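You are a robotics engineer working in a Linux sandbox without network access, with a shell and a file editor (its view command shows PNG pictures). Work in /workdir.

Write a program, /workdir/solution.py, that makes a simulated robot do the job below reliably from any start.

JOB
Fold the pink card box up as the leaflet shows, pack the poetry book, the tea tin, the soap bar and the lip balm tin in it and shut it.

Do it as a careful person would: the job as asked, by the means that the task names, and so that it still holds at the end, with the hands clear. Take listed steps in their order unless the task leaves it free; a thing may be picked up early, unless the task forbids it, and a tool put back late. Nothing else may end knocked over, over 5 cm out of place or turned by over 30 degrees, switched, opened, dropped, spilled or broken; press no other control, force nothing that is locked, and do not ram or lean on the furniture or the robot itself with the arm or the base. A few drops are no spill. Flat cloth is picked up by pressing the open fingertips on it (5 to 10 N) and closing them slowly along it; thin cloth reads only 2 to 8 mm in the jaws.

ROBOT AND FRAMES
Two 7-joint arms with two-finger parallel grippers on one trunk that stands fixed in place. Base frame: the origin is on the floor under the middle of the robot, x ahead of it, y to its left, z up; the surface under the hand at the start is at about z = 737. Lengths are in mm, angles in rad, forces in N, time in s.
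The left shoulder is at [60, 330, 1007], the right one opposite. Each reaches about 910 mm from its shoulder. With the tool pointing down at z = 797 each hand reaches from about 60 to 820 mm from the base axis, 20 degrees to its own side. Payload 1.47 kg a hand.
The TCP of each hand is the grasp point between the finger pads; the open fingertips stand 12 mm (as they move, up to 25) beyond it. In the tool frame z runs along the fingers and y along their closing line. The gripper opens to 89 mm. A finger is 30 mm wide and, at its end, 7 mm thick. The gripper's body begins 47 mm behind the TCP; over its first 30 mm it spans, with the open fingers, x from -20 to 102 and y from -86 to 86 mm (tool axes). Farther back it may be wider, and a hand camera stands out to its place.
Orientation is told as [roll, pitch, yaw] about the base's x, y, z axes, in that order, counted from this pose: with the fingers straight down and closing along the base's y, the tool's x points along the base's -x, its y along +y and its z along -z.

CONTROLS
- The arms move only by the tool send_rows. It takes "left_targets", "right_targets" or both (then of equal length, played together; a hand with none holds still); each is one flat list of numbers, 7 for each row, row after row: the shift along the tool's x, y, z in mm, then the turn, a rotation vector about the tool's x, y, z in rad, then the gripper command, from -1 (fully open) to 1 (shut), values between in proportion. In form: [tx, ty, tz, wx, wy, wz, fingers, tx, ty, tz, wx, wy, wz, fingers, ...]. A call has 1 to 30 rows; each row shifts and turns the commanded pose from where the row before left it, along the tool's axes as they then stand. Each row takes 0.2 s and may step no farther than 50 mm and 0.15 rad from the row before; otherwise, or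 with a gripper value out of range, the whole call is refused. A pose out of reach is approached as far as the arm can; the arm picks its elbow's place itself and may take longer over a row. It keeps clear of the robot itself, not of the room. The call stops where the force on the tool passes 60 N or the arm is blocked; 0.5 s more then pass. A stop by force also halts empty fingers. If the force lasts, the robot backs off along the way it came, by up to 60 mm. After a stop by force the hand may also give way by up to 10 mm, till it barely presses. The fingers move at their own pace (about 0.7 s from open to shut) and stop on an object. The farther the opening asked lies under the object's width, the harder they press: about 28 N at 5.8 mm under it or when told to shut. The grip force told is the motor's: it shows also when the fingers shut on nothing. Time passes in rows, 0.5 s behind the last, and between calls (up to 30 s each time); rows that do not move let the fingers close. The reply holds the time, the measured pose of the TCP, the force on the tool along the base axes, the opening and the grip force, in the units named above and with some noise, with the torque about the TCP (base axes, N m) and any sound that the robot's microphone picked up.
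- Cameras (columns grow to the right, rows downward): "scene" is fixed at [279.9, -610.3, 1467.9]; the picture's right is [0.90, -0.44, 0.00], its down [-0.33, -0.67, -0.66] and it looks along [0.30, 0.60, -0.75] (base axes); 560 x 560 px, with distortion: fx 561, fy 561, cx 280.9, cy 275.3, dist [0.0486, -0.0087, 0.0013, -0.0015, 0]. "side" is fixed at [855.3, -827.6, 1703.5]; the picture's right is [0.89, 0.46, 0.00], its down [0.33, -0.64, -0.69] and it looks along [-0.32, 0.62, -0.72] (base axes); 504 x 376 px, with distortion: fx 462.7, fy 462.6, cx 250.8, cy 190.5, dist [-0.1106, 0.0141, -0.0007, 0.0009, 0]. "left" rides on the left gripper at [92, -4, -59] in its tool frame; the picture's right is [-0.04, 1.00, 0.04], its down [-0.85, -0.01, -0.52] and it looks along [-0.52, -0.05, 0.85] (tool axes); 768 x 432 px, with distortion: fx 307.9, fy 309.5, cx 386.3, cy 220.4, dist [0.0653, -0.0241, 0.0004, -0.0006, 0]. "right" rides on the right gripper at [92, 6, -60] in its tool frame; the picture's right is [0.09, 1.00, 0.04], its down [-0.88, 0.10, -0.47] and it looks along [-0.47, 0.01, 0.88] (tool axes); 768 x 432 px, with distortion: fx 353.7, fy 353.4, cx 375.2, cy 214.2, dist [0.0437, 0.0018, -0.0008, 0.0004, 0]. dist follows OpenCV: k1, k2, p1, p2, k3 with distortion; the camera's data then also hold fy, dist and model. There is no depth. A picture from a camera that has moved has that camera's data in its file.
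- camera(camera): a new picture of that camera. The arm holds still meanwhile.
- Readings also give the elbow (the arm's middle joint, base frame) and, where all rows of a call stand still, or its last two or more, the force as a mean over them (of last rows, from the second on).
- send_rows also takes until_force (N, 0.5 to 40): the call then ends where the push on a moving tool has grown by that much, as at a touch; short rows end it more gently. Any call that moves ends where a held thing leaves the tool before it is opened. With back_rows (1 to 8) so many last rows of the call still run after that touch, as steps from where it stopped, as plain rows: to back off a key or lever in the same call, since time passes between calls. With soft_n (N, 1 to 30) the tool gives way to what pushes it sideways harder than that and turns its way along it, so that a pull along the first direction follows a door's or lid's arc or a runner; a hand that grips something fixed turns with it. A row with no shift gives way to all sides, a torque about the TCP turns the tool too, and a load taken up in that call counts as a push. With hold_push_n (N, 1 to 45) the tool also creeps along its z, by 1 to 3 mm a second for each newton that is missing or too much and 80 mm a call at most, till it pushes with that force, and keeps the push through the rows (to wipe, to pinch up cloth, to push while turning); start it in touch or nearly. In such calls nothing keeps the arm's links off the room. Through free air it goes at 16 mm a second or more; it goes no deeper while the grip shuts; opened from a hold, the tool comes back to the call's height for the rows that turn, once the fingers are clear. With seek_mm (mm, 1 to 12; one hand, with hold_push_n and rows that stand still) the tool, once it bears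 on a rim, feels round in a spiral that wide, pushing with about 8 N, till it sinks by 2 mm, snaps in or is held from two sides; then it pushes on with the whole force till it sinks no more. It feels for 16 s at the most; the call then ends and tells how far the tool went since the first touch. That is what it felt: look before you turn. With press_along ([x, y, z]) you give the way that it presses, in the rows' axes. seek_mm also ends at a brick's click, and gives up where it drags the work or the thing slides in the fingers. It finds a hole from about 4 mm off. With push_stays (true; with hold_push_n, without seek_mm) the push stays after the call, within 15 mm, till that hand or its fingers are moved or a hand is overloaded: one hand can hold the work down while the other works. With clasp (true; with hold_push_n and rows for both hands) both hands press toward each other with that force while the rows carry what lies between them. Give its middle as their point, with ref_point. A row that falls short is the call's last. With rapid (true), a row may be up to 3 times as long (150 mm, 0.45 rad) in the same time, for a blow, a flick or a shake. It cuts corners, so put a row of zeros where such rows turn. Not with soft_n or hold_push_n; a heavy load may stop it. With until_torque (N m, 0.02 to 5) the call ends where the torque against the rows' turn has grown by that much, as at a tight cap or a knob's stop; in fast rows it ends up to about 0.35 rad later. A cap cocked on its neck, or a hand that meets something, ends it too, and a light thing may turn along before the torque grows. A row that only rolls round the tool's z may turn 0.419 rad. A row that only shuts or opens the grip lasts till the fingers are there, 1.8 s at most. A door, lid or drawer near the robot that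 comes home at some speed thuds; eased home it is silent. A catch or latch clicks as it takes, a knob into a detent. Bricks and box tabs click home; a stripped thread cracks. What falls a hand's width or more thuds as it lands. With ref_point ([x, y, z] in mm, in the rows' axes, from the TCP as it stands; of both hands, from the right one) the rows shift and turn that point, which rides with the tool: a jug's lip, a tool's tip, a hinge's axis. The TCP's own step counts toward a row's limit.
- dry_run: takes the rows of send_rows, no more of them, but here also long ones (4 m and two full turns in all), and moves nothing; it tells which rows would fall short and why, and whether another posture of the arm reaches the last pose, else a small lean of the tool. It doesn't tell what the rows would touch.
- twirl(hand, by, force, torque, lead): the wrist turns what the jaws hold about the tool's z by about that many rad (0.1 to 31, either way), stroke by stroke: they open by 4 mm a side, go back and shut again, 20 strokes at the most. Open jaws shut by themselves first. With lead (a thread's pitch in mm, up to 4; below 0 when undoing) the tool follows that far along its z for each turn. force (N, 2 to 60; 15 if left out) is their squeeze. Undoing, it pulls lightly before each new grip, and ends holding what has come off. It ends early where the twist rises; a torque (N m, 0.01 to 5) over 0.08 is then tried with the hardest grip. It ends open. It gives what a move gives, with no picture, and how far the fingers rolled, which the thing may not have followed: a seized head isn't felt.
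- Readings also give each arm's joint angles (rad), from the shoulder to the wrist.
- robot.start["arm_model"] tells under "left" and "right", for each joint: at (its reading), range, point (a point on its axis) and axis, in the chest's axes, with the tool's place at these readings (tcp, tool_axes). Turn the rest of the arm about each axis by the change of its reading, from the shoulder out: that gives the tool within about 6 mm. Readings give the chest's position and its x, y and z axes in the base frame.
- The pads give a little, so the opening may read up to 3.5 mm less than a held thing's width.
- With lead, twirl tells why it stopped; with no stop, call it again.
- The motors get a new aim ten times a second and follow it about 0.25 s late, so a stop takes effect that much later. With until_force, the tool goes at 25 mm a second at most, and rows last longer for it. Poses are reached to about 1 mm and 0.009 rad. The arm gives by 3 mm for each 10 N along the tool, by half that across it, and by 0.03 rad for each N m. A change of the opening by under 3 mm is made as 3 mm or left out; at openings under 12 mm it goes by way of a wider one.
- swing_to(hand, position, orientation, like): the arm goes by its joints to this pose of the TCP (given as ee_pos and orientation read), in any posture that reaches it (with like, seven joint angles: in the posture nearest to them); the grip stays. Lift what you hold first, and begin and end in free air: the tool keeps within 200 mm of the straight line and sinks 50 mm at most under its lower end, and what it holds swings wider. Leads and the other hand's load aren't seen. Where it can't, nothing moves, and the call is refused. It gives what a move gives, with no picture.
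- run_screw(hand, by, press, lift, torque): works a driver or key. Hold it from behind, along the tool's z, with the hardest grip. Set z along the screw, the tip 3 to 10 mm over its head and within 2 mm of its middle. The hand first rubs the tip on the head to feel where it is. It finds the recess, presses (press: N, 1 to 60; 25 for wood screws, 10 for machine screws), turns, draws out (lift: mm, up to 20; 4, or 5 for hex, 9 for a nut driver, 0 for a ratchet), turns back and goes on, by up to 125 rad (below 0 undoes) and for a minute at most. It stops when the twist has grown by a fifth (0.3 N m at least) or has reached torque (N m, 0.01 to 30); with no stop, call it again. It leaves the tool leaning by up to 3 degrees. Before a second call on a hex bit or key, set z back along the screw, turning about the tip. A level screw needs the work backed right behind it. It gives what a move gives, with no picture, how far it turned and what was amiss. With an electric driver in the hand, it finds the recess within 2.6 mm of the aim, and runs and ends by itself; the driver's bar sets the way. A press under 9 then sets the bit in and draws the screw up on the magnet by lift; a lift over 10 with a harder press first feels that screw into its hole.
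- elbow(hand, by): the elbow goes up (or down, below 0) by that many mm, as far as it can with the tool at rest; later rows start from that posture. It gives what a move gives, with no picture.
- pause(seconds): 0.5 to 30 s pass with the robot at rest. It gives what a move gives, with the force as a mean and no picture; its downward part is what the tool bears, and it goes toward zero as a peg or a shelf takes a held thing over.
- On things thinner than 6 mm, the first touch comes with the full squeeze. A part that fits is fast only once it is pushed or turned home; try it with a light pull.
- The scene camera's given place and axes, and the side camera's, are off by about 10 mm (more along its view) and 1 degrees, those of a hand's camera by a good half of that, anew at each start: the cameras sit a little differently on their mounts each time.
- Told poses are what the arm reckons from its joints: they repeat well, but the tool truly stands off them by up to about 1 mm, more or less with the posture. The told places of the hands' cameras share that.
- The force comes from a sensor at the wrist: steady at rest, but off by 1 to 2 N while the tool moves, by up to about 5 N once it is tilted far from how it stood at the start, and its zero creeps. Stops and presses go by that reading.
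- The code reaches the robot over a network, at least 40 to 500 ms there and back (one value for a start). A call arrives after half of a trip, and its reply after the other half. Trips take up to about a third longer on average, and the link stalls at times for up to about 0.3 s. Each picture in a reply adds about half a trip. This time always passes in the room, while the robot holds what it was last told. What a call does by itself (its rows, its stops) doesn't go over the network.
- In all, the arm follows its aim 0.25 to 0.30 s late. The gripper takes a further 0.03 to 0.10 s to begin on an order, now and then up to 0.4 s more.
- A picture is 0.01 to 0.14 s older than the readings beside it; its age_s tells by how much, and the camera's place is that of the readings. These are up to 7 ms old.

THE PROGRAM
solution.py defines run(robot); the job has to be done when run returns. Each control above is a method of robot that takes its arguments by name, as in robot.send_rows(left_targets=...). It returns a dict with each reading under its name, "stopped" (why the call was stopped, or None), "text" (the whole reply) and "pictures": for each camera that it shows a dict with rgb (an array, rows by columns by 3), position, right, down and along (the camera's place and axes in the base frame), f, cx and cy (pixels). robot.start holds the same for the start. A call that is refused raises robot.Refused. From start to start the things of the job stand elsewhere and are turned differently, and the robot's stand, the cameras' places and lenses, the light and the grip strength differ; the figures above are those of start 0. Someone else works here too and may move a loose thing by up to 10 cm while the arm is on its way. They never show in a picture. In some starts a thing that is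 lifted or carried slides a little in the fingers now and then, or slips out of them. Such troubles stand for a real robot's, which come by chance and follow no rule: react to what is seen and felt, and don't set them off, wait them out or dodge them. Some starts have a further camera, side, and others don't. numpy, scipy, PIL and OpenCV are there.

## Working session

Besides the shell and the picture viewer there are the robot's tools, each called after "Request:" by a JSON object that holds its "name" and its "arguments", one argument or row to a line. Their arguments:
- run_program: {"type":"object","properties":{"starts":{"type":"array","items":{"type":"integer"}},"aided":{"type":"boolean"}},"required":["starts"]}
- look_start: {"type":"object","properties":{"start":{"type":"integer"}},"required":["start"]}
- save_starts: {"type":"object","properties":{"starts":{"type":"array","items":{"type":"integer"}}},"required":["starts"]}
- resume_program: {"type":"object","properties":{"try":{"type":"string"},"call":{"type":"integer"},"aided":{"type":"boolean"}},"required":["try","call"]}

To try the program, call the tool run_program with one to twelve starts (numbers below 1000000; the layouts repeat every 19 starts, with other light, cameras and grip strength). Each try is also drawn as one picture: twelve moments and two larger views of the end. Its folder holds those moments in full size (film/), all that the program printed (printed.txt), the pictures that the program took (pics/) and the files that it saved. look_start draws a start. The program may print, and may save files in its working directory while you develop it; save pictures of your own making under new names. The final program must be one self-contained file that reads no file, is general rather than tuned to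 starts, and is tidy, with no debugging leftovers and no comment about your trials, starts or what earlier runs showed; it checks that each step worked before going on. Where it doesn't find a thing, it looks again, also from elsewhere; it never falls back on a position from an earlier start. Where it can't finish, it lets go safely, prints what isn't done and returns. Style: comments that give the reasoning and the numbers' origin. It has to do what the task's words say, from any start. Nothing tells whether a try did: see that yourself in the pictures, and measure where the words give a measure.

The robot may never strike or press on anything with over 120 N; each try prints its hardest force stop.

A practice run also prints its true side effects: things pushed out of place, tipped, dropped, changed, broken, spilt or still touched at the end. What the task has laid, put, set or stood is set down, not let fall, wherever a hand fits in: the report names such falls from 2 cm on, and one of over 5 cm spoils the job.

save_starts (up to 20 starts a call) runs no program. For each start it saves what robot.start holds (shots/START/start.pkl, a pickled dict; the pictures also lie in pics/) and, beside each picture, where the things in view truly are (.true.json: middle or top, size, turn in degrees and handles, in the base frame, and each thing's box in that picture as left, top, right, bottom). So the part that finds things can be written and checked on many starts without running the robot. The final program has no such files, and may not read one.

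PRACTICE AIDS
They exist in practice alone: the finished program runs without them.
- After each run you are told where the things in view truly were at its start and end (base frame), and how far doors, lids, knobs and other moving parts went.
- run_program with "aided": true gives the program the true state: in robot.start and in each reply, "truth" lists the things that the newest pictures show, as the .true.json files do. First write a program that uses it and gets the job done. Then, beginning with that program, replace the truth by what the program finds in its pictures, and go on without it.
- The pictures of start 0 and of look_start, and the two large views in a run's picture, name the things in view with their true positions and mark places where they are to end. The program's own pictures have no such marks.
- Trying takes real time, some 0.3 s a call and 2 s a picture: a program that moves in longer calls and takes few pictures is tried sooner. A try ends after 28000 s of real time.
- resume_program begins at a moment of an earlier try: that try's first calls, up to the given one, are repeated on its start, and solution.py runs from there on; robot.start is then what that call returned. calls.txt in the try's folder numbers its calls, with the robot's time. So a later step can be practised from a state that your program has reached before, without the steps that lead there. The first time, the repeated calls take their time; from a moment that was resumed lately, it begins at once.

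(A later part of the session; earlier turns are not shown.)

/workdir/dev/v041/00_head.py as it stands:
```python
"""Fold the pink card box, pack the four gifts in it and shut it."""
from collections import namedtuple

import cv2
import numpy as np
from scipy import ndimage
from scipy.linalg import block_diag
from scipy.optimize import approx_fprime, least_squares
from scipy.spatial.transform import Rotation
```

```bash
cd /workdir && cat src/00_head.py src/10_motion.py src/20_shape.py
```

```text
"""Fold the pink card box, pack the four gifts in it and shut it."""
from collections import namedtuple
from contextlib import suppress
from functools import partial
from itertools import product

import cv2
import numpy as np
from scipy import ndimage
from scipy.linalg import block_diag
from scipy.optimize import approx_fprime, least_squares
from scipy.spatial.transform import Rotation

# ----------------------------------------------------------------------------
# Geometry and motion
# ----------------------------------------------------------------------------

HANDS = ('left', 'right')
OPEN = 88.7                          # widest opening of a gripper
TOOL_DOWN = np.diag([-1., 1., -1.])  # the tool's axes at orientation [0, 0, 0]
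SHOULDER = {'left': np.array([60, 330, 1007]), 'right': np.array([60, -330, 1007])}
# From the arm model: the wrist's centre lies 247 mm behind the TCP and 76 mm off the
# tool's axis, and 636 mm from the shoulder with the arm stretched.
WRIST_BACK, WRIST_ASIDE, STRETCHED = 247, 76, 636
EASY_POSTURE = np.array([.3, -.3, 0, 2.1, 0, 1.3, .3])  # either arm's joints, elbow up and tool down
# The arm is a spring. Besides the give that is told for the tool, each joint gives
# (rad for each N m, fitted to the gap between commanded and measured poses under load).
JOINT_GIVE = np.array([.6, 1, 1.4, 1.25, 2.2, 1.5, 0]) * 1e-3

Pose = namedtuple('Pose', 'pos rot width')


class Unfinished(Exception):
    """A step could not be made to work."""


def sind(deg):
    return np.sin(np.radians(deg))


def cosd(deg):
    return np.cos(np.radians(deg))


def wrap(deg, period=360):
    return (deg + period / 2) % period - period / 2


def unit(deg):
    return np.array([cosd(deg), sind(deg)])


def bearing(vec):
    return np.degrees(np.arctan2(vec[1], vec[0]))


def turn(vec_deg):
    return Rotation.from_rotvec(np.radians(vec_deg)).as_matrix()


def tip_length(width):
    """Fingertips beyond the TCP: they swing on 55 mm links, 12 mm open to 25 mm shut."""
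    return np.sqrt(55 ** 2 - (width / 2 - 8.9) ** 2) - 30.04


def raised(pose, by):
    return pose._replace(pos=pose.pos + [0, 0, by])


def spare_reach(hand, pose):
    x, y, z = (SHOULDER[hand] - pose.pos) @ pose.rot
    return STRETCHED - np.hypot(np.hypot(x, y) - WRIST_ASIDE, z + WRIST_BACK)


def within_reach(hand, pose):
    """The pose, drawn toward the shoulder if the arm would be nearly stretched."""
    lacking = max(8 - spare_reach(hand, pose), 0)
    homeward = unit(bearing(SHOULDER[hand] - pose.pos))
    return pose._replace(pos=pose.pos + [*lacking * homeward, 0])


class Frame:
    """Axes (u, v, h) on the table top: u at `yaw` degrees, h upward."""

    def __init__(self, origin, yaw):
        self.origin = np.array(origin, float)
        self.yaw = float(wrap(yaw))
        self.axes = turn([0, 0, yaw])

    def base(self, local):
        return self.origin + np.asarray(local, float) @ self.axes.T

    def local(self, point):
        return (np.asarray(point, float) - self.origin) @ self.axes

    def pose(self, tip, heading=90, lean=(0, 0), width=0, pad=None):
        """The tool pose that puts the fingertips at `tip`.

        heading: where the hand's camera stands out to, in degrees from u.
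        lean: degrees by which the hand's top leans toward u and toward v.
        pad: if given, `tip` means the inner edge of the finger on that side.
        """
        rot = turn([-lean[1], lean[0], 0]) @ turn([0, 0, heading - 180]) @ TOOL_DOWN
        side = 0 if pad is None else np.sign(rot[:2, 1] @ pad) * width / 2
        tcp = np.asarray(tip, float) - rot @ [0, side, tip_length(width)]
        return Pose(self.base(tcp), self.axes @ rot, width)


class Arms:
    """Moves the hands through absolute poses.

    Rows are relative to the commanded pose, which is never told, so it is kept
    here and set from the readings after a stop and whenever a hand is free.
    """

    def __init__(self, robot):
        self.robot = robot
        self.reply = robot.start
        self.model = robot.start.get('arm_model')
        self.model = self.model or dbg.model  #D
        if 'left_ee_pos' not in self.reply: self.reply = robot.pause(seconds=.5)  #D
        self.bias = dict.fromkeys(HANDS, 0)  # how much higher a hand stands than it reads
        self.aim = {hand: self.measured(hand) for hand in HANDS}
        self.clicked = False  # whether the box's tabs have been heard to go home

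    def measured(self, hand):
        rot = Rotation.from_euler('xyz', self.reply[hand + '_orientation']).as_matrix()
        pos = np.add(self.reply[hand + '_ee_pos'], [0, 0, self.bias[hand]])
        return Pose(pos, rot @ TOOL_DOWN, self.reply[hand + '_width'])

    def tip(self, hand):
        pos, rot, width = self.measured(hand)
        return pos + rot[:, 2] * tip_length(width)

    def force(self, hand):
        return np.array(self.reply[hand + '_ft_force'], float)

    def resync(self, hand):
        self.aim[hand] = self.measured(hand)._replace(width=self.aim[hand].width)

    def miss(self, hand, pose):
        """How far the hand is from `pose`, in mm; a turn counts at a 100 mm radius."""
        now = self.measured(hand)
        angle = Rotation.from_matrix(now.rot.T @ pose.rot).magnitude()
        return max(np.linalg.norm(now.pos - pose.pos), 100 * angle)

    def _jacobian(self, hand):
        """Shift (m) and turn of the TCP for a turn of each joint, as the arm stands."""
        model = self.model[hand]
        tcp = self.measured(hand).pos - self.reply['chest position']
        angles = np.subtract(self.reply[hand + '_joint angles'], model['at'])
        rot, shift, columns = np.eye(3), np.zeros(3), []
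        for axis, point, angle in zip(model['axis'], model['point'], angles):
            axis, point = rot @ axis, rot @ point + shift
            columns.append([*np.cross(axis, tcp - point) / 1000, *axis])
            spin = turn(axis * np.degrees(angle))
            rot, shift = spin @ rot, spin @ (shift - point) + point
        return np.transpose(columns)

    def braced(self, hand, pose, force):
        """The pose to command so that the hand stands at `pose` with `force` on its tips."""
        along = pose.rot[:, 2]
        torque = np.cross(along * tip_length(pose.width), force) / 1000
        jacobian = self._jacobian(hand)
        give = jacobian @ (JOINT_GIVE * (jacobian.T @ [*force, *torque]))
        shift = 1000 * give[:3] + .18 * force + .08 * along * (along @ force)
        twist = give[3:] + .03 * torque
        return Pose(pose.pos - shift, turn(-np.degrees(twist)) @ pose.rot, pose.width)

    def wait(self, seconds):
        self.reply = self.robot.pause(seconds=seconds)
        self.clicked |= 'click' in self.reply['text']

    def settle(self, hands):
        """Let free hands come to rest, and reckon on from where they then are."""
        self.wait(.5)
        for hand in hands:
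            self.resync(hand)

    def _sample(self, paths, step, spin):
        """Cut the paths into rows, so that the hands reach their waypoints together."""
        paths = {hand: [path] if isinstance(path, Pose) else list(path)
                 for hand, path in paths.items()}
        chains = {hand: [self.aim[hand]] for hand in paths}
        for k in range(max(map(len, paths.values()))):
            legs, count = {}, 1
            for hand, path in paths.items():
                a, b = chains[hand][-1], path[min(k, len(path) - 1)]
                swing = Rotation.from_matrix(a.rot.T @ b.rot).as_rotvec(degrees=True)
                legs[hand] = a, b, swing
                count = max(count, np.linalg.norm(b.pos - a.pos) / step,
                            np.linalg.norm(swing) / spin)
            shares = np.linspace(0, 1, int(np.ceil(count)) + 1)[1:]
            for hand, (a, b, swing) in legs.items():
                chains[hand] += [Pose(a.pos + f * (b.pos - a.pos), a.rot @ turn(f * swing), b.width)
                                 for f in shares]
        return {hand: chain[1:] for hand, chain in chains.items()}

    def _rows(self, hand, poses):
        rows, a = [], self.aim[hand]
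        for b in poses:
            rows += [*(a.rot.T @ (b.pos - a.pos)),
                     *Rotation.from_matrix(a.rot.T @ b.rot).as_rotvec(),
                     1 - 2 * np.clip(b.width / OPEN, 0, 1)]
            a = b
        return [float(x) for x in rows]

    def move(self, paths, step=40, spin=7.5, settle=0, **options):
        """Go through {hand: poses} at `step` mm and `spin` degrees a row; False if stopped."""
        chains = {hand: chain + chain[-1:] * settle
                  for hand, chain in self._sample(paths, step, spin).items()}
        for first in range(0, len(next(iter(chains.values()))), 30):
            part = {hand: chain[first:first + 30] for hand, chain in chains.items()}
            targets = {hand + '_targets': self._rows(hand, poses) for hand, poses in part.items()}
            self.reply = self.robot.send_rows(**targets, **options)
            self.clicked |= 'click' in self.reply['text']
            for hand, poses in part.items():
                self.aim[hand] = poses[-1]
            if self.reply['stopped']:
                for hand in HANDS:
                    self.resync(hand)
                return False
            if 'out of reach' in self.reply['text']:
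                for hand in part:
                    self.resync(hand)
                return False
        return True

    def _swing(self, hand, goal):
        """Waypoints to `goal` that roll the way round that joint 7 has room for."""
        pos, rot, _ = self.aim[hand]
        sign = 1 if hand == 'left' else -1
        axis = np.cross(rot[:, 2], goal.rot[:, 2])
        sine = max(np.linalg.norm(axis), 1e-9)
        tilt = axis / sine * np.degrees(np.arctan2(sine, rot[:, 2] @ goal.rot[:, 2]))
        roll = Rotation.from_matrix((turn(tilt) @ rot).T @ goal.rot).as_rotvec(degrees=True)[2]

        def azimuth(p, r):
            return bearing(p - WRIST_BACK * r[:, 2] - SHOULDER[hand])

        joint = (np.degrees(self.reply[hand + '_joint angles'][6])
                 - sign * (azimuth(goal.pos, goal.rot) - azimuth(pos, rot)))
        roll = min((roll, roll + 360, roll - 360), key=lambda a: abs(joint - sign * a))
        return [Pose(pos + f * (goal.pos - pos), turn(f * tilt) @ rot @ turn([0, 0, f * roll]),
                     goal.width) for f in (.25, .5, .75, 1)]

    def _raise_elbow(self, hand):
        """Left to itself, the elbow sags aside till it meets the trunk or joint 7 runs out."""
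        pos, rot, _ = self.measured(hand)
        aside = unit(bearing(pos - WRIST_BACK * rot[:, 2] - SHOULDER[hand]) + 90)
        if abs((self.reply[hand + '_elbow'] - SHOULDER[hand])[:2] @ aside) > 130:
            dbg.elbow(self, hand, aside)  #D
            self.reply = self.robot.elbow(hand=hand, by=250)
            dbg.elbow(self, hand, aside)  #D

    def twisted(self, hand):
        """Whether shoulder or wrist have flipped over, which costs the arm much of its reach."""
        return np.abs(self.reply[hand + '_joint angles'] - EASY_POSTURE)[:6].max() > 1.75

    def untwist(self, hand):
        pos, rot, _ = self.measured(hand)
        orientation = Rotation.from_matrix(rot @ TOOL_DOWN).as_euler('xyz')
        self.reply = self.robot.swing_to(hand=hand, position=pos.tolist(),
                                         orientation=orientation.tolist(), like=EASY_POSTURE.tolist())
        self.resync(hand)

    def fly(self, goals, step=40):
        """Go through free air to {hand: pose}; False if a hand does not get there."""
        for allowed in 1.5, 2, 3:
            self.move({hand: self._swing(hand, goal) if self.miss(hand, goal) > 100 else goal
                       for hand, goal in goals.items()}, step, settle=1)
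            for hand in goals:
                self._raise_elbow(hand)
            goals = {hand: goal for hand, goal in goals.items() if self.miss(hand, goal) > allowed}
            if not goals:
                return True
            dbg.log('  fly miss', {h: round(float(self.miss(h, g)), 1) for h, g in goals.items()})  #D
            self.settle(goals)
        return False


# ----------------------------------------------------------------------------
# The box's shape
# ----------------------------------------------------------------------------

# The box's frame: u to its right, v toward the lid, h up, from the floor's middle on
# the table. The sizes are measured on the flat blank; creases lie in the middle of
# the card's thickness.
CARD = 3
SIDE_U, WALL_V, EAR_V, WALL = 106.5, 54.2, 51, 43
WING_U, WING_V, WING = 102, 158.5, 35
LID, FLAP_V, FLAP = 98.4, 195.4, 35
MIDDLE_V = 42  # the middle of the whole blank
SIGN = {'left': -1, 'right': 1}  # the side of the box, along u, that a hand works on
OTHER = {'left': 'right', 'right': 'left'}
OUTWARD = {'left': 180, 'right': 0}


def cut_panels():
    """name: (the panel that it hangs on, outline anticlockwise from its crease's one end)."""
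    def mirrored(half):
        return [(-u, v) for u, v in half[::-1]]

    panels = {}
    for name, parent, half in (
            ('floor', None, [(SIDE_U, -WALL_V), (SIDE_U, WALL_V)]),
            ('front wall', 'floor', [(-108, -WALL_V), (-108, -97)]),
            ('wall top', 'front wall', [(-104.5, -97), (-104.5, -104)]),
            ('inner wall', 'wall top', [(-104.5, -104), (-101.5, -146), (-76, -146),
                                        (-72, -149), (-46, -149), (-42, -146)]),
            ('back wall', 'floor', [(108, WALL_V), (108, 97)]),
            ('lid', 'back wall', [(WING_U, 97), (WING_U, FLAP_V)]),
            ('flap', 'lid', [(97, FLAP_V), (86, FLAP_V + FLAP)])):
        panels[name] = parent, half + mirrored(half)
    for name, parent, outline in (
            ('side', 'floor', [(SIDE_U, -EAR_V), (149.7, -EAR_V), (149.7, EAR_V), (SIDE_U, EAR_V)]),
            ('front ear', '{} side', [(109, -EAR_V), (109, -107), (137.5, -107), (148, -85),
                                      (148, -EAR_V)]),
            ('back ear', '{} side', [(148, EAR_V), (148, 79), (137.5, 101), (109, 101),
                                     (109, EAR_V)]),
            ('wing', 'lid', [(WING_U, 101), (110, 102.5), (120, 114), (137, 141), (137, 175),
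                             (WING_U, 188)])):
        panels['right ' + name] = parent.format('right'), outline
        panels['left ' + name] = parent.format('left'), mirrored(outline)
    return {name: (parent, np.array([(u, v, CARD / 2) for u, v in outline]))
            for name, (parent, outline) in panels.items()}


PANELS = cut_panels()


def centred(middle, yaw):
    """The frame of a blank that lies with its middle at `middle`."""
    return Frame(Frame(middle, yaw).base([0, -MIDDLE_V, 0]), yaw)


def fold_up(bends):
    """Each panel's corners and normal, with the creases bent by {name: degrees}.

    Under 'tray', the back crease is bent with the lid, not the floor, on the table.
    """
    tray, crease = bends.get('tray', 0), np.array([0, WALL_V, CARD / 2])
    bends = {**bends, 'back wall': bends.get('back wall', 0) + tray}
    tipped = turn([-tray, 0, 0])
    placed = {None: (tipped, crease - tipped @ crease)}
    for name, (parent, corners) in PANELS.items():
        rot, shift = placed[parent]
        if name in bends:
            axis = corners[0] - corners[-1]
            spin = turn(axis / np.linalg.norm(axis) * bends[name])
            rot, shift = rot @ spin, shift + rot @ (corners[0] - spin @ corners[0])
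        placed[name] = rot, shift
        yield corners @ rot.T + shift, rot[:, 2]


def faces(box, bends, eye):
    """The corners, in the base frame, of each panel's face that looks toward `eye`."""
    eye = box.local(eye)
    return [box.base(corners + CARD / 2 * normal * np.sign((eye - corners[0]) @ normal))
            for corners, normal in fold_up(bends)]
```

```bash
cd /workdir && cat src/30_vision.py src/35_bench.py
```

```text
# ----------------------------------------------------------------------------
# Seeing
# ----------------------------------------------------------------------------

def disc(radius):
    size = 2 * int(round(radius)) + 1
    return cv2.getStructuringElement(cv2.MORPH_ELLIPSE, (size, size))


def grown(mask, radius):
    """The mask grown by `radius` pixels, or shrunk if that is below 0."""
    change = cv2.dilate if radius > 0 else cv2.erode
    return change(mask.astype(np.uint8), disc(abs(radius))) > 0


def filled(shape, polygons):
    mask = np.zeros(shape, np.uint8)
    for polygon in polygons:
        cv2.fillPoly(mask, [np.round(polygon).astype(np.int32)], 1)
    return mask > 0


def sample(image, pixels, outside=0):
    return ndimage.map_coordinates(image, [pixels[..., 1], pixels[..., 0]], float, 1, cval=outside)


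def tint(rgb):
    """Red and blue against green. Shade does not change it, and a colour cast only shifts it."""
    logs = np.log(rgb.astype(np.float32) + 8)
    return logs[..., [0, 2]] - logs[..., [1]]


def coloured(tints, hues, least):
    hue = np.degrees(np.arctan2(tints[..., 1], tints[..., 0]))
    return ((hue - hues[0]) % 360 < hues[1] - hues[0]) & (np.linalg.norm(tints, axis=-1) > least)


class Camera:
    """What is learnt of a hand's camera: its colour cast and the error of its told place."""

    def __init__(self, pictures):
        pixels = np.concatenate([cv2.blur(picture['rgb'], (5, 5))[::4, ::4].reshape(-1, 3)
                                 for picture in pictures])
        pixels = pixels[pixels.max(axis=1) < 230]  # not overexposed
        brightest = pixels[pixels[:, 1] >= np.percentile(pixels[:, 1], 90)]  # the white table
        self.cast = np.median(tint(brightest), axis=0)
        self.error = np.zeros(6)  # shift (mm) and turn (degrees) in the camera's axes


class View:
    """A picture, sorted into pink card, bare table and whatever may hide either."""

    def __init__(self, picture, camera):
        self.picture, self.camera = picture, camera
        self.lens = np.array([[picture['f'], 0, picture['cx']],
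                              [0, picture.get('fy', picture['f']), picture['cy']], [0, 0, 1]])
        self.distortion = np.array(picture.get('dist', np.zeros(5)), float)
        rgb = cv2.GaussianBlur(picture['rgb'].astype(np.float32), (0, 0), .7)
        self.shape = rgb.shape[:2]
        full = rgb > 240  # such a channel is brighter than it reads, which pales the tint
        self.tint = np.clip(tint(rgb) - camera.cast, np.where(full[..., [0, 2]], 0, -np.inf),
                            np.where(full[..., [1]], 0, np.inf))
        least = np.where(full[..., 0], .06, .12)  # half the card's tint
        self.light = rgb[..., 1] / np.percentile(rgb[..., 1], 90)
        # Unlike the tint, the excess of red falls off evenly across a blurred border,
        # whether the white table or the card's dark cut edge lies beyond it.
        red = self.light * np.expm1(self.tint[..., 0])
        self.card = (coloured(self.tint, (-25, 42), least) & (self.light > .15)
                     & (red > cv2.dilate(red, disc(3)) / 2))
        self.bare = (np.linalg.norm(self.tint, axis=-1) < least) & (self.light > .4)
        self.hidden = grown(grown(~(self.card | self.bare), -3), 6)
        inside, outside = (cv2.distanceTransform(mask.astype(np.uint8), cv2.DIST_L2, 5)
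                           for mask in (self.card, ~self.card))
        self.off_card = np.where(self.card, .5 - inside, outside - .5)

    def hide(self, corners):
        """Pass over what lies behind a body, which may be as pale as the table."""
        body = filled(self.shape, [cv2.convexHull(np.float32(self.project(corners)))[:, 0]])
        self.hidden |= body
        self.bare &= ~body
        return self

    def place(self):
        """The camera's position and its axes, as columns."""
        axes = np.transpose([self.picture[name] for name in ('right', 'down', 'along')])
        error = self.camera.error
        return self.picture['position'] + axes @ error[:3], axes @ turn(error[3:])

    def project(self, points):
        eye, axes = self.place()
        local = (points - eye) @ axes
        x, y = np.moveaxis(local[..., :2] / np.maximum(local[..., 2:], 5), -1, 0)
        k1, k2, p1, p2, k3 = self.distortion
        r2 = np.minimum(x * x + y * y, 2.5)  # the lens model ends at the picture's corners
        scale = 1 + r2 * (k1 + r2 * (k2 + r2 * k3)) + 2 * (p1 * y + p2 * x)
        return np.stack([x * scale + p2 * r2, y * scale + p1 * r2, 0 * x + 1], -1) @ self.lens[:2].T

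    def ground(self, pixels, z):
        """Where the rays through these pixels meet the height z."""
        eye, axes = self.place()
        flat = cv2.undistortPoints(np.float64(pixels).reshape(-1, 1, 2), self.lens, self.distortion)
        rays = np.insert(flat[:, 0], 2, 1, axis=1) @ axes.T
        return (eye + rays * (z - eye[2]) / np.minimum(rays[:, 2:], -1e-3))[:, :2]

    def outlines(self, box, bends):
        corners = faces(box, bends, self.picture['position'])
        return np.split(self.project(np.vstack(corners)), np.cumsum([len(c) for c in corners[:-1]]))

    def rim(self, box, bends):
        """The pixels of points along all edges of the panels, and the mm that a pixel is there."""
        eye = self.picture['position']
        points = RIM @ np.vstack(faces(box, bends, eye))
        return self.project(points), np.linalg.norm(points - eye, axis=1) / self.lens[0, 0]


def rim_weights():
    """The matrix that makes points along the panels' edges out of their corners."""
    blocks = []
    for _, corners in PANELS.values():
        own = np.eye(len(corners))
        counts = np.linalg.norm(corners - np.roll(corners, 1, axis=0), axis=1) // 4
        blocks.append([f * own[i] + (1 - f) * own[i - 1]
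                       for i, count in enumerate(counts) for f in (np.arange(count) + .5) / count])
    return block_diag(*blocks)


RIM = rim_weights()


def shifted(box, change):
    return Frame(box.origin + [change[0], change[1], 0], box.yaw + change[2])


def agreement(views, box, bends):
    """Pixels of card less pixels of table, within the outline that the box would have."""
    masks = [filled(view.shape, view.outlines(box, bends)) for view in views]
    return sum(np.count_nonzero(mask & view.card) - np.count_nonzero(mask & view.bare)
               for view, mask in zip(views, masks))


def search_box(views, box, bends):
    """Slide and turn the box in ever smaller steps till it covers the pink best."""
    for step in 32, 16, 8, 4:
        changes, last = np.diag([step, step, step / 2.5]), None
        while box is not last:
            trials = [box] + [shifted(box, change) for change in (*changes, *-changes)]
            last, box = box, max(trials, key=lambda trial: agreement(views, trial, bends))
    return box


def follow_box(views, box, before, after):
    """Roughly find a box that may have slid, and whose creases were to go from `before` to `after`.

    Where the views can't tell, a crease is taken to have gone there.
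    """
    creases = [name for name in after if after[name] != before.get(name, 0)]

    def score(place, bends):
        return agreement(views, place, bends) - 6 * sum(abs(bends[n] - after[n]) for n in creases)

    found = []
    for done in (1, .5, 0) if creases else (1,):
        place = box
        bends = {name: done * after[name] + (1 - done) * before.get(name, 0) for name in after}
        for _ in range(2):
            place = search_box(views, place, bends)
            for name in creases:
                trials = [{**bends, name: a} for a in np.arange(after[name] % 5 - 30, 105, 5)]
                bends = max(trials, key=lambda trial: score(place, trial))
        found.append((place, bends))
    return max(found, key=lambda state: score(*state))


def fit_box(views, box, bends, cameras=()):
    """Lay the box's outline on the pink's border, to a fraction of a pixel.

    Fits the box's place, its bends and the errors of `cameras`. Returns the place,
    the bends and the share of the outline in sight that lies on the border.
    """
    # How far each unknown may well be from what it is taken for, in mm or degrees.
    doubt = np.array([30, 30, 10] + [2] * len(bends) + [2, 2, 2, .2, .2, .2] * len(cameras))

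    def state(x):
        for camera, error in zip(cameras, x[3 + len(bends):].reshape(-1, 6)):
            camera.error = error
        return shifted(box, x), {name: bends[name] + by for name, by in zip(bends, x[3:])}

    def gaps(x):
        rims = [view.rim(*state(x)) for view in views]
        return np.concatenate([sample(view.off_card, pixels[used]) * scale[used]
                               for view, (pixels, scale), used in zip(views, rims, in_sight)])

    def misfit(x):
        return np.append(np.tanh(gaps(x) / slack), x / doubt)  # far outliers do not pull

    x = np.zeros(len(doubt))
    for slack in 12, 5, 2.5, 1.5:
        in_sight = []
        for view in views:
            blind = grown(filled(view.shape, view.outlines(*state(x))), 3)
            blind = np.pad((grown(blind, -5) | view.hidden)[8:-8, 8:-8], 8, constant_values=True)
            in_sight.append(sample(blind, view.rim(*state(x))[0], 1) < .5)
        x = least_squares(misfit, x, lambda x: approx_fprime(x, misfit, .05), x_scale=doubt, max_nfev=8).x
    found = np.abs(gaps(x)) < 3
    return *state(x), found.sum() / max(len(found), 100)


# hues and least: the range and the strength of a gift's tint. skirt: how far down
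# from its top that colour reaches. size: its middling length and width.
Kind = namedtuple('Kind', 'hues least skirt size')
GIFTS = {'soap bar': Kind((43, 88), .25, 18, (59, 36)),
         'tea tin': Kind((195, 255), .25, 7, (62, 38)),
         'poetry book': Kind((90, 150), .22, 3, (60, 40)),
         'lip balm tin': Kind((262, 296), .4, 7, (38, 38))}
GIFT_HEIGHT = 18
Gift = namedtuple('Gift', 'middle yaw size')  # yaw: the way that its length runs


def rectangle(middle, yaw, size):
    corners = np.array([(1, 1), (-1, 1), (-1, -1), (1, -1)]) * size / 2
    return middle + corners @ [unit(yaw), unit(yaw + 90)]


def sightings(view, name, z):
    """All patches of a gift's colour and size, taken to stand on the height z."""
    kind = GIFTS[name]
    strength = np.linalg.norm(view.tint, axis=-1) * coloured(view.tint, kind.hues, kind.least)
    mask = grown(grown(strength > .45 * cv2.dilate(strength, disc(3)), -1), 1)
    patches, _ = cv2.findContours(grown(grown(mask, 2), -2).astype(np.uint8),
                                  cv2.RETR_EXTERNAL, cv2.CHAIN_APPROX_SIMPLE)
    for patch in patches:
        hull = cv2.convexHull(patch)[:, 0]
        if cv2.contourArea(hull) < 100 or hull.min() < 2 or (hull[:, ::-1] + 3 > view.shape).any():
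            continue
        # The patch's far edges are those of the top, its near ones those of the skirt's foot.
        top, foot = (np.float32(view.ground(hull, z + GIFT_HEIGHT - down)) for down in (0, kind.skirt))
        area, both = cv2.intersectConvexConvex(top, foot)
        if area > 0:
            middle, size, yaw = cv2.minAreaRect(both)
            if name == 'lip balm tin' and min(size) > 21:  # glare may wash out one side of it
                middle, radius = cv2.minEnclosingCircle(both)
                size = 2 * [2 * radius - 1]
            gift = Gift(np.array(middle), yaw + 90 * (size[1] > size[0]), np.sort(size)[::-1] + 2)
            if np.abs(gift.size / kind.size - 1).max() < .25:
                yield gift


def find_gift(views, name, z, near=None):
    """The sighting that agrees best with the others, or None. `near`: where it was last."""
    found = [gift for view in views for gift in sightings(view, name, z)
             if near is None or np.linalg.norm(gift.middle - near.middle) < 130]
    return min(found, default=None, key=lambda gift: np.abs(gift.size - GIFTS[name].size).mean() / 4
               + sum(min(np.linalg.norm(gift.middle - other.middle), 20) for other in found))


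CELL = 3  # of the maps of the table, which cover all that the hands reach
GRID = np.stack(np.meshgrid(np.arange(0, 1050, CELL), np.arange(-750, 750, CELL)), -1)


def cell(points):
    return (np.asarray(points)[..., :2] - GRID[0, 0]) / CELL


def patch_of(*polygons):
    return filled(GRID.shape[:2], map(cell, polygons))


def from_above(views, masks, z):
    """The share of the views that have a cell in their mask; one alone gives a half at most."""
    total, count = 0, 1
    for view, mask in zip(views, masks):
        pixels = view.project(np.insert(GRID.astype(float), 2, z, axis=-1))
        total = total + sample(mask, pixels)
        count = count + sample(mask | (view.light > .3), pixels)  # black fingers have no vote
    return total / count


def footprint(box, bends):
    return patch_of(*(box.base(corners) for corners, _ in fold_up(bends)))


def find_box(views, z, bends):
    """Start from the widest stretch of pink and try all ways round."""
    pink = cv2.GaussianBlur(from_above(views, [view.card for view in views], z), (0, 0), 80 / CELL)
    middle = GRID.reshape(-1, 2)[np.argmax(pink)]
    return max((search_box(views, centred([*middle, z], yaw), bends) for yaw in range(0, 360, 30)),
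               key=lambda box: agreement(views, box, bends))


def map_table(views, box):
    """Masks of the table top, and of the part of it that is seen to be empty.

    Floor, wall and leaflet may be as pale as the table, but an edge parts them
    from the smooth stretch that the blank lies on.
    """
    smooth = []
    for view in views:
        shade = cv2.GaussianBlur(np.log(view.light + .05), (0, 0), 1.2)
        parts, _ = ndimage.label(grown(view.bare & (np.hypot(*np.gradient(shade)) < .012), -2))
        blank = filled(view.shape, view.outlines(box, {}))
        border = np.bincount(parts[grown(blank, 14) & (parts > 0) & (view.light > .6)], minlength=1)
        smooth.append(grown(np.isin(parts, np.flatnonzero(border > .12 * border.sum())), 4))
    blank = footprint(box, {})
    empty = grown(grown(from_above(views, smooth, box.origin[2]) > .55, -2), 2)
    parts, _ = ndimage.label(empty | grown(blank, 15 / CELL))
    empty = parts == np.median(parts[blank])
    corners = cv2.convexHull(GRID[empty & ~grown(blank, 15 / CELL)].astype(np.float32))[:, 0]
    return patch_of(corners), empty


# ----------------------------------------------------------------------------
# The work place
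# ----------------------------------------------------------------------------

TABLE_GUESS = 740  # the table's height to within 15 mm, till it is felt
ROOM = Frame([0, 0, 0], -90)  # lies as the box is to lie: u to the right, v ahead
# Lookouts as (ahead, aside, the left camera's heading), mirrored for the right hand.
# The first three see the table from three sides, which shows up the cameras' errors.
LOOKOUTS = (270, 160, 270), (560, 160, 90), (480, 230, 180), (520, 420, 130), (330, 420, 60)
LOOKOUT_Z = 1050  # the fingertips pass 50 mm over the leaflet
HAND_BODY = np.array(list(product((-55, 45), (-50, 50), (-250, -50))))  # corners, in tool axes
PAD_OPENING = 32  # a finger is stiffest against a push on its pad when nearly shut


def under_camera(pose):
    heading = bearing(pose.rot[:, 0])
    return patch_of(rectangle(pose.pos[:2] + 90 * unit(heading), heading, (60, 60)))


class Bench:
    """What is known of the table, the box and the gifts, and the moves that all steps share."""

    def __init__(self, robot):
        self.robot, self.arms = robot, Arms(robot)
        self.cameras = {}
        self.table = Frame([0, 0, TABLE_GUESS], 0)
        self.top = self.clutter = None  # maps of the table top and of what stands about
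        self.box, self.bends = None, {}
        self.gifts = {}        # those that are not packed yet
        self.taken = -SIDE_U   # how far along u the packed ones fill the box
        self.pins = {}         # hand: (pose, force) while it holds the box down

    def picture(self, hand):
        return self.robot.camera(camera=hand)['pictures'][hand]

    def look(self, *hands):
        others = [self.arms.measured(OTHER[hand]) for hand in hands]
        return [View(self.picture(hand), self.cameras[hand]).hide(other.pos + HAND_BODY @ other.rot.T)
                for hand, other in zip(hands, others)]

    def to_lookout(self, ahead, aside, heading):
        self.fly({'left': ROOM.pose([-aside, ahead, LOOKOUT_Z], heading),
                  'right': ROOM.pose([aside, ahead, LOOKOUT_Z], 180 - heading)})

    def survey(self):
        """Find the flat blank, calibrate the cameras on its outline, and map what is round it."""
        pictures = {hand: [] for hand in HANDS}
        for count, lookout in enumerate(2 * LOOKOUTS, 1):
            self.to_lookout(*lookout)
            pictures = {hand: pictures[hand][-2:] + [self.picture(hand)] for hand in HANDS}
            if count >= 3:
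                self.cameras = {hand: Camera(pictures[hand]) for hand in HANDS}
                views = [View(p, self.cameras[hand]) for hand in HANDS for p in pictures[hand]]
                box = find_box(views, TABLE_GUESS, {})
                box, _, share = fit_box(views, box, {}, self.cameras.values())
                dbg.log('survey', round(share, 2))  #D
                if share > .88:
                    break
        else:
            raise Unfinished('the flat box is nowhere to be seen')
        z = self.feel_table(box)
        self.box, _, _ = fit_box(views, Frame([*box.origin[:2], z], box.yaw), {}, self.cameras.values())
        self.top, empty = map_table(views, self.box)
        for name in GIFTS:
            self.gifts[name] = find_gift(views, name, z) or self.seek(name)
        # Before the table's near edge there is free air, from the robot's stand on.
        air = (np.cumsum(self.top, axis=1) == 0) & (GRID[..., 0] > 175)
        self.clutter = grown(grown(~(empty | air | grown(self.gift_map(), 25 / CELL)), -2), 2)
        dbg.seen(self, views, 1)  #D

    def calibrate(self):
        """Calibrate the cameras again, from as near and as many sides as they are to work from."""
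        views = []
        for aside, h, outward in (170, 210, 90), (150, 110, 0), (170, 170, -35):
            self.fly({hand: self.box.pose([k * aside, 10, h], 90 - k * outward, width=PAD_OPENING)
                      for hand, k in SIGN.items()})
            self.arms.wait(.5)
            views += self.look(*HANDS)
        errors = {camera: camera.error for camera in self.cameras.values()}
        box, _, share = fit_box(views, self.box, {}, errors)
        dbg.log('calibrate', [(c.error - e).round(2).tolist() for c, e in errors.items()])  #D
        if share > .8:
            self.box = box
            dbg.seen(self, views, share)  #D
        else:
            dbg.seen(self, views, share, box)  #D
            for camera, error in errors.items():
                camera.error = error

    def feel_table(self, box):
        """Touch the blank's floor with either hand, as their heights read up to 3 mm apart."""
        arms, heights = self.arms, {}
        spots = box.base(list(product((-70, 70), (-20, 20), [0])))
        for hand in HANDS:
            spot = min(spots, key=lambda spot: np.linalg.norm(spot - SHOULDER[hand]))
            near, deep = (ROOM.pose(ROOM.local(spot + [0, 0, h]), OUTWARD[hand]) for h in (40, -30))
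            self.step_aside(OTHER[hand])
            self.fly({hand: raised(near, 100)})
            self.fly({hand: near})
            if arms.move({hand: deep}, step=2, until_force=4):
                raise Unfinished('the table is not felt')
            heights[hand] = arms.tip(hand)[2] - CARD
        z = np.mean(list(heights.values()))
        dbg.log('heights', heights)  #D
        self.table = Frame([0, 0, z], 0)
        for hand in HANDS:
            arms.bias[hand] = z - heights[hand]
            arms.resync(hand)
        self.withdraw(160)
        return z

    def seek(self, name):
        """Look for a gift all over the table."""
        self.withdraw(160)
        for lookout in LOOKOUTS[2:] + LOOKOUTS[:2]:
            self.to_lookout(*lookout)
            gift = find_gift(self.look(*HANDS), name, self.table.origin[2])
            if gift:
                return gift
        raise Unfinished(f'the {name} is nowhere to be seen')

    def gift_map(self, but=None):
        return patch_of(*(rectangle(*gift) for name, gift in self.gifts.items() if name != but))

    def gifts_in(self, zone):
        return [name for name, gift in self.gifts.items() if zone[patch_of(rectangle(*gift))].any()]

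    def strain(self, hand, pose):
        """A cost for coming near the end of the arm's reach, of joint 7's range, or to clutter."""
        spare, heading = spare_reach(hand, pose), bearing(pose.rot[:, 0])
        homeward = abs(wrap(heading - bearing(SHOULDER[hand] - pose.pos)))  # joint 7 ends at 0
        return (10000 * (spare < 10) - spare + 1000 * (homeward < 50) - homeward / 4
                + 400 * self.clutter[under_camera(pose)].mean())

    def locate(self, folded=()):
        """Find the box and the gifts anew. `folded`: the angles that creases should have got.

        The free hands look from where they are, then from beside the box, then from afar.
        """
        after = self.bends | dict(folded)
        z = self.table.origin[2]
        for vantage in 'here', 'beside', *LOOKOUTS[2::-1]:
            if vantage == 'beside':
                self.stand_back(self.free_hands())
            elif vantage in LOOKOUTS:
                self.withdraw(160)
                self.to_lookout(*vantage)
            views = self.look(*self.free_hands())
            start = find_box(views, z, after) if vantage in LOOKOUTS else self.box
            box, bends, share = fit_box(views, *follow_box(views, start, self.bends, after))
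            if share > .7:
                self.box, self.bends = box, bends
                self.gifts = {name: find_gift(views, name, z, gift) or gift
                              for name, gift in self.gifts.items()}
                dbg.seen(self, views, share)  #D
                return
            dbg.seen(self, views, share, box, bends)  #D
        raise Unfinished('the box does not look as it should')

    def free_hands(self):
        return [hand for hand in HANDS if hand not in self.pins]

    def lies_at(self, place):
        return (np.linalg.norm(place.local(self.box.origin)) < 5
                and abs(wrap(place.yaw - self.box.yaw)) < 2)

    def fly(self, goals, step=40):
        if not self.arms.fly({hand: within_reach(hand, pose) for hand, pose in goals.items()}, step):
            raise Unfinished('a hand does not reach its place')

    def work(self, hand, poses, loads=0, **options):
        """Move a hand through poses, braced for the loads (u, v, h) that it is to bear.

        A pinning hand is braced for the same loads the other way, as the table is
        too slippery to take them.
        """
        arms = self.arms
        poses = [poses] if isinstance(poses, Pose) else poses
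        loads = np.broadcast_to(loads, (len(poses), 3)) @ self.box.axes.T
        paths = {pinner: [arms.braced(pinner, pose, np.array([*-load[:2], press])) for load in loads]
                 for pinner, (pose, press) in self.pins.items()}
        paths[hand] = [arms.braced(hand, pose, load) for pose, load in zip(poses, loads)]
        for _ in range(4):
            if arms.move(paths, **options):
                return
            # Card springing off a finger is taken for a dropped thing: go on from there.
            if 'held thing' not in str(arms.reply['stopped']):
                break
            done = np.argmin([arms.miss(hand, pose) for pose in paths[hand]])
            paths = {name: path[done:] for name, path in paths.items()}
        dbg.show(self, 'STOP', *HANDS)  #D
        raise Unfinished(f"the {hand} hand was stopped: {arms.reply['stopped'] or 'out of reach'}")

    def press(self, hand, uv, heading, lean, force, top=CARD):
        """Come down slowly with the shut fingers on the box, at the height `top`, and stay."""
        rot = self.box.pose([0, 0, 0], heading, lean).rot
        low = top + 15 * abs(rot[2, 0]) + 7 * abs(rot[2, 1])  # a corner of the tips leads
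        near, touch = (self.box.pose([*uv, low + h], heading, lean) for h in (6, 0))
        if not self.arms.move({hand: near}, step=5, until_force=force / 2):
            raise Unfinished('something is in the way of the hand that presses')
        self.work(hand, [touch, touch], [[0, 0, 0], [0, 0, force]], step=3, settle=1)
        self.pins[hand] = touch, force
        dbg.show(self, 'press', hand)  #D
        if self.arms.force(hand)[2] < force / 2:
            raise Unfinished('the card is not where the hand presses')

    def pin(self, hand, uv, heading, lean, lookout):
        """Hold the blank down with one hand, and see from the other where it then lies."""
        def pinned():
            return hand in self.pins and np.linalg.norm(self.box.local(self.arms.tip(hand))[:2] - uv) < 6

        for _ in range(4):
            if pinned():
                return
            self.withdraw()
            self.fly({hand: self.box.pose([*uv, 130], heading, lean), OTHER[hand]: lookout()})
            self.fly({hand: self.box.pose([*uv, WALL + 20], heading, lean)})
            self.press(hand, uv, heading, lean, 30)
            self.locate()
        if not pinned():
            raise Unfinished('the box does not stay where it is')

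    def stand_back(self, hands=HANDS):
        """Hands off the box and beside it, where their cameras see all of it."""
        self.withdraw(160, hands)
        self.fly({hand: self.box.pose([170 * SIGN[hand], 40, 200], OUTWARD[hand]) for hand in hands})

    def step_aside(self, hand):
        """Both hands up and over the open lid, and this one out to its side."""
        self.withdraw(160)
        self.fly({hand: ROOM.pose([SIGN[hand] * 400, 330, LOOKOUT_Z - 50], OUTWARD[hand])})

    def straighten_arms(self):
        for hand in HANDS:
            if self.arms.twisted(hand):
                dbg.log('TWISTED', hand, self.arms.reply[hand + '_joint angles'])  #D
                self.step_aside(OTHER[hand])
                self.fly({hand: ROOM.pose([SIGN[hand] * 300, 380, LOOKOUT_Z])})
                self.arms.untwist(hand)
                dbg.log('TWISTED now', hand, self.arms.reply[hand + '_joint angles'])  #D

    def withdraw(self, height=130, hands=HANDS):
        """Take the load off pinning hands, then lift the hands straight up."""
        for hand in hands:
            if hand in self.pins:
                self.work(hand, self.pins.pop(hand)[0], step=6)
        rises = {hand: height - self.table.local(self.arms.tip(hand))[2] for hand in hands}
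        if max(rises.values()) > 5:
            self.fly({hand: raised(self.arms.aim[hand], max(rise, 0)) for hand, rise in rises.items()})
```

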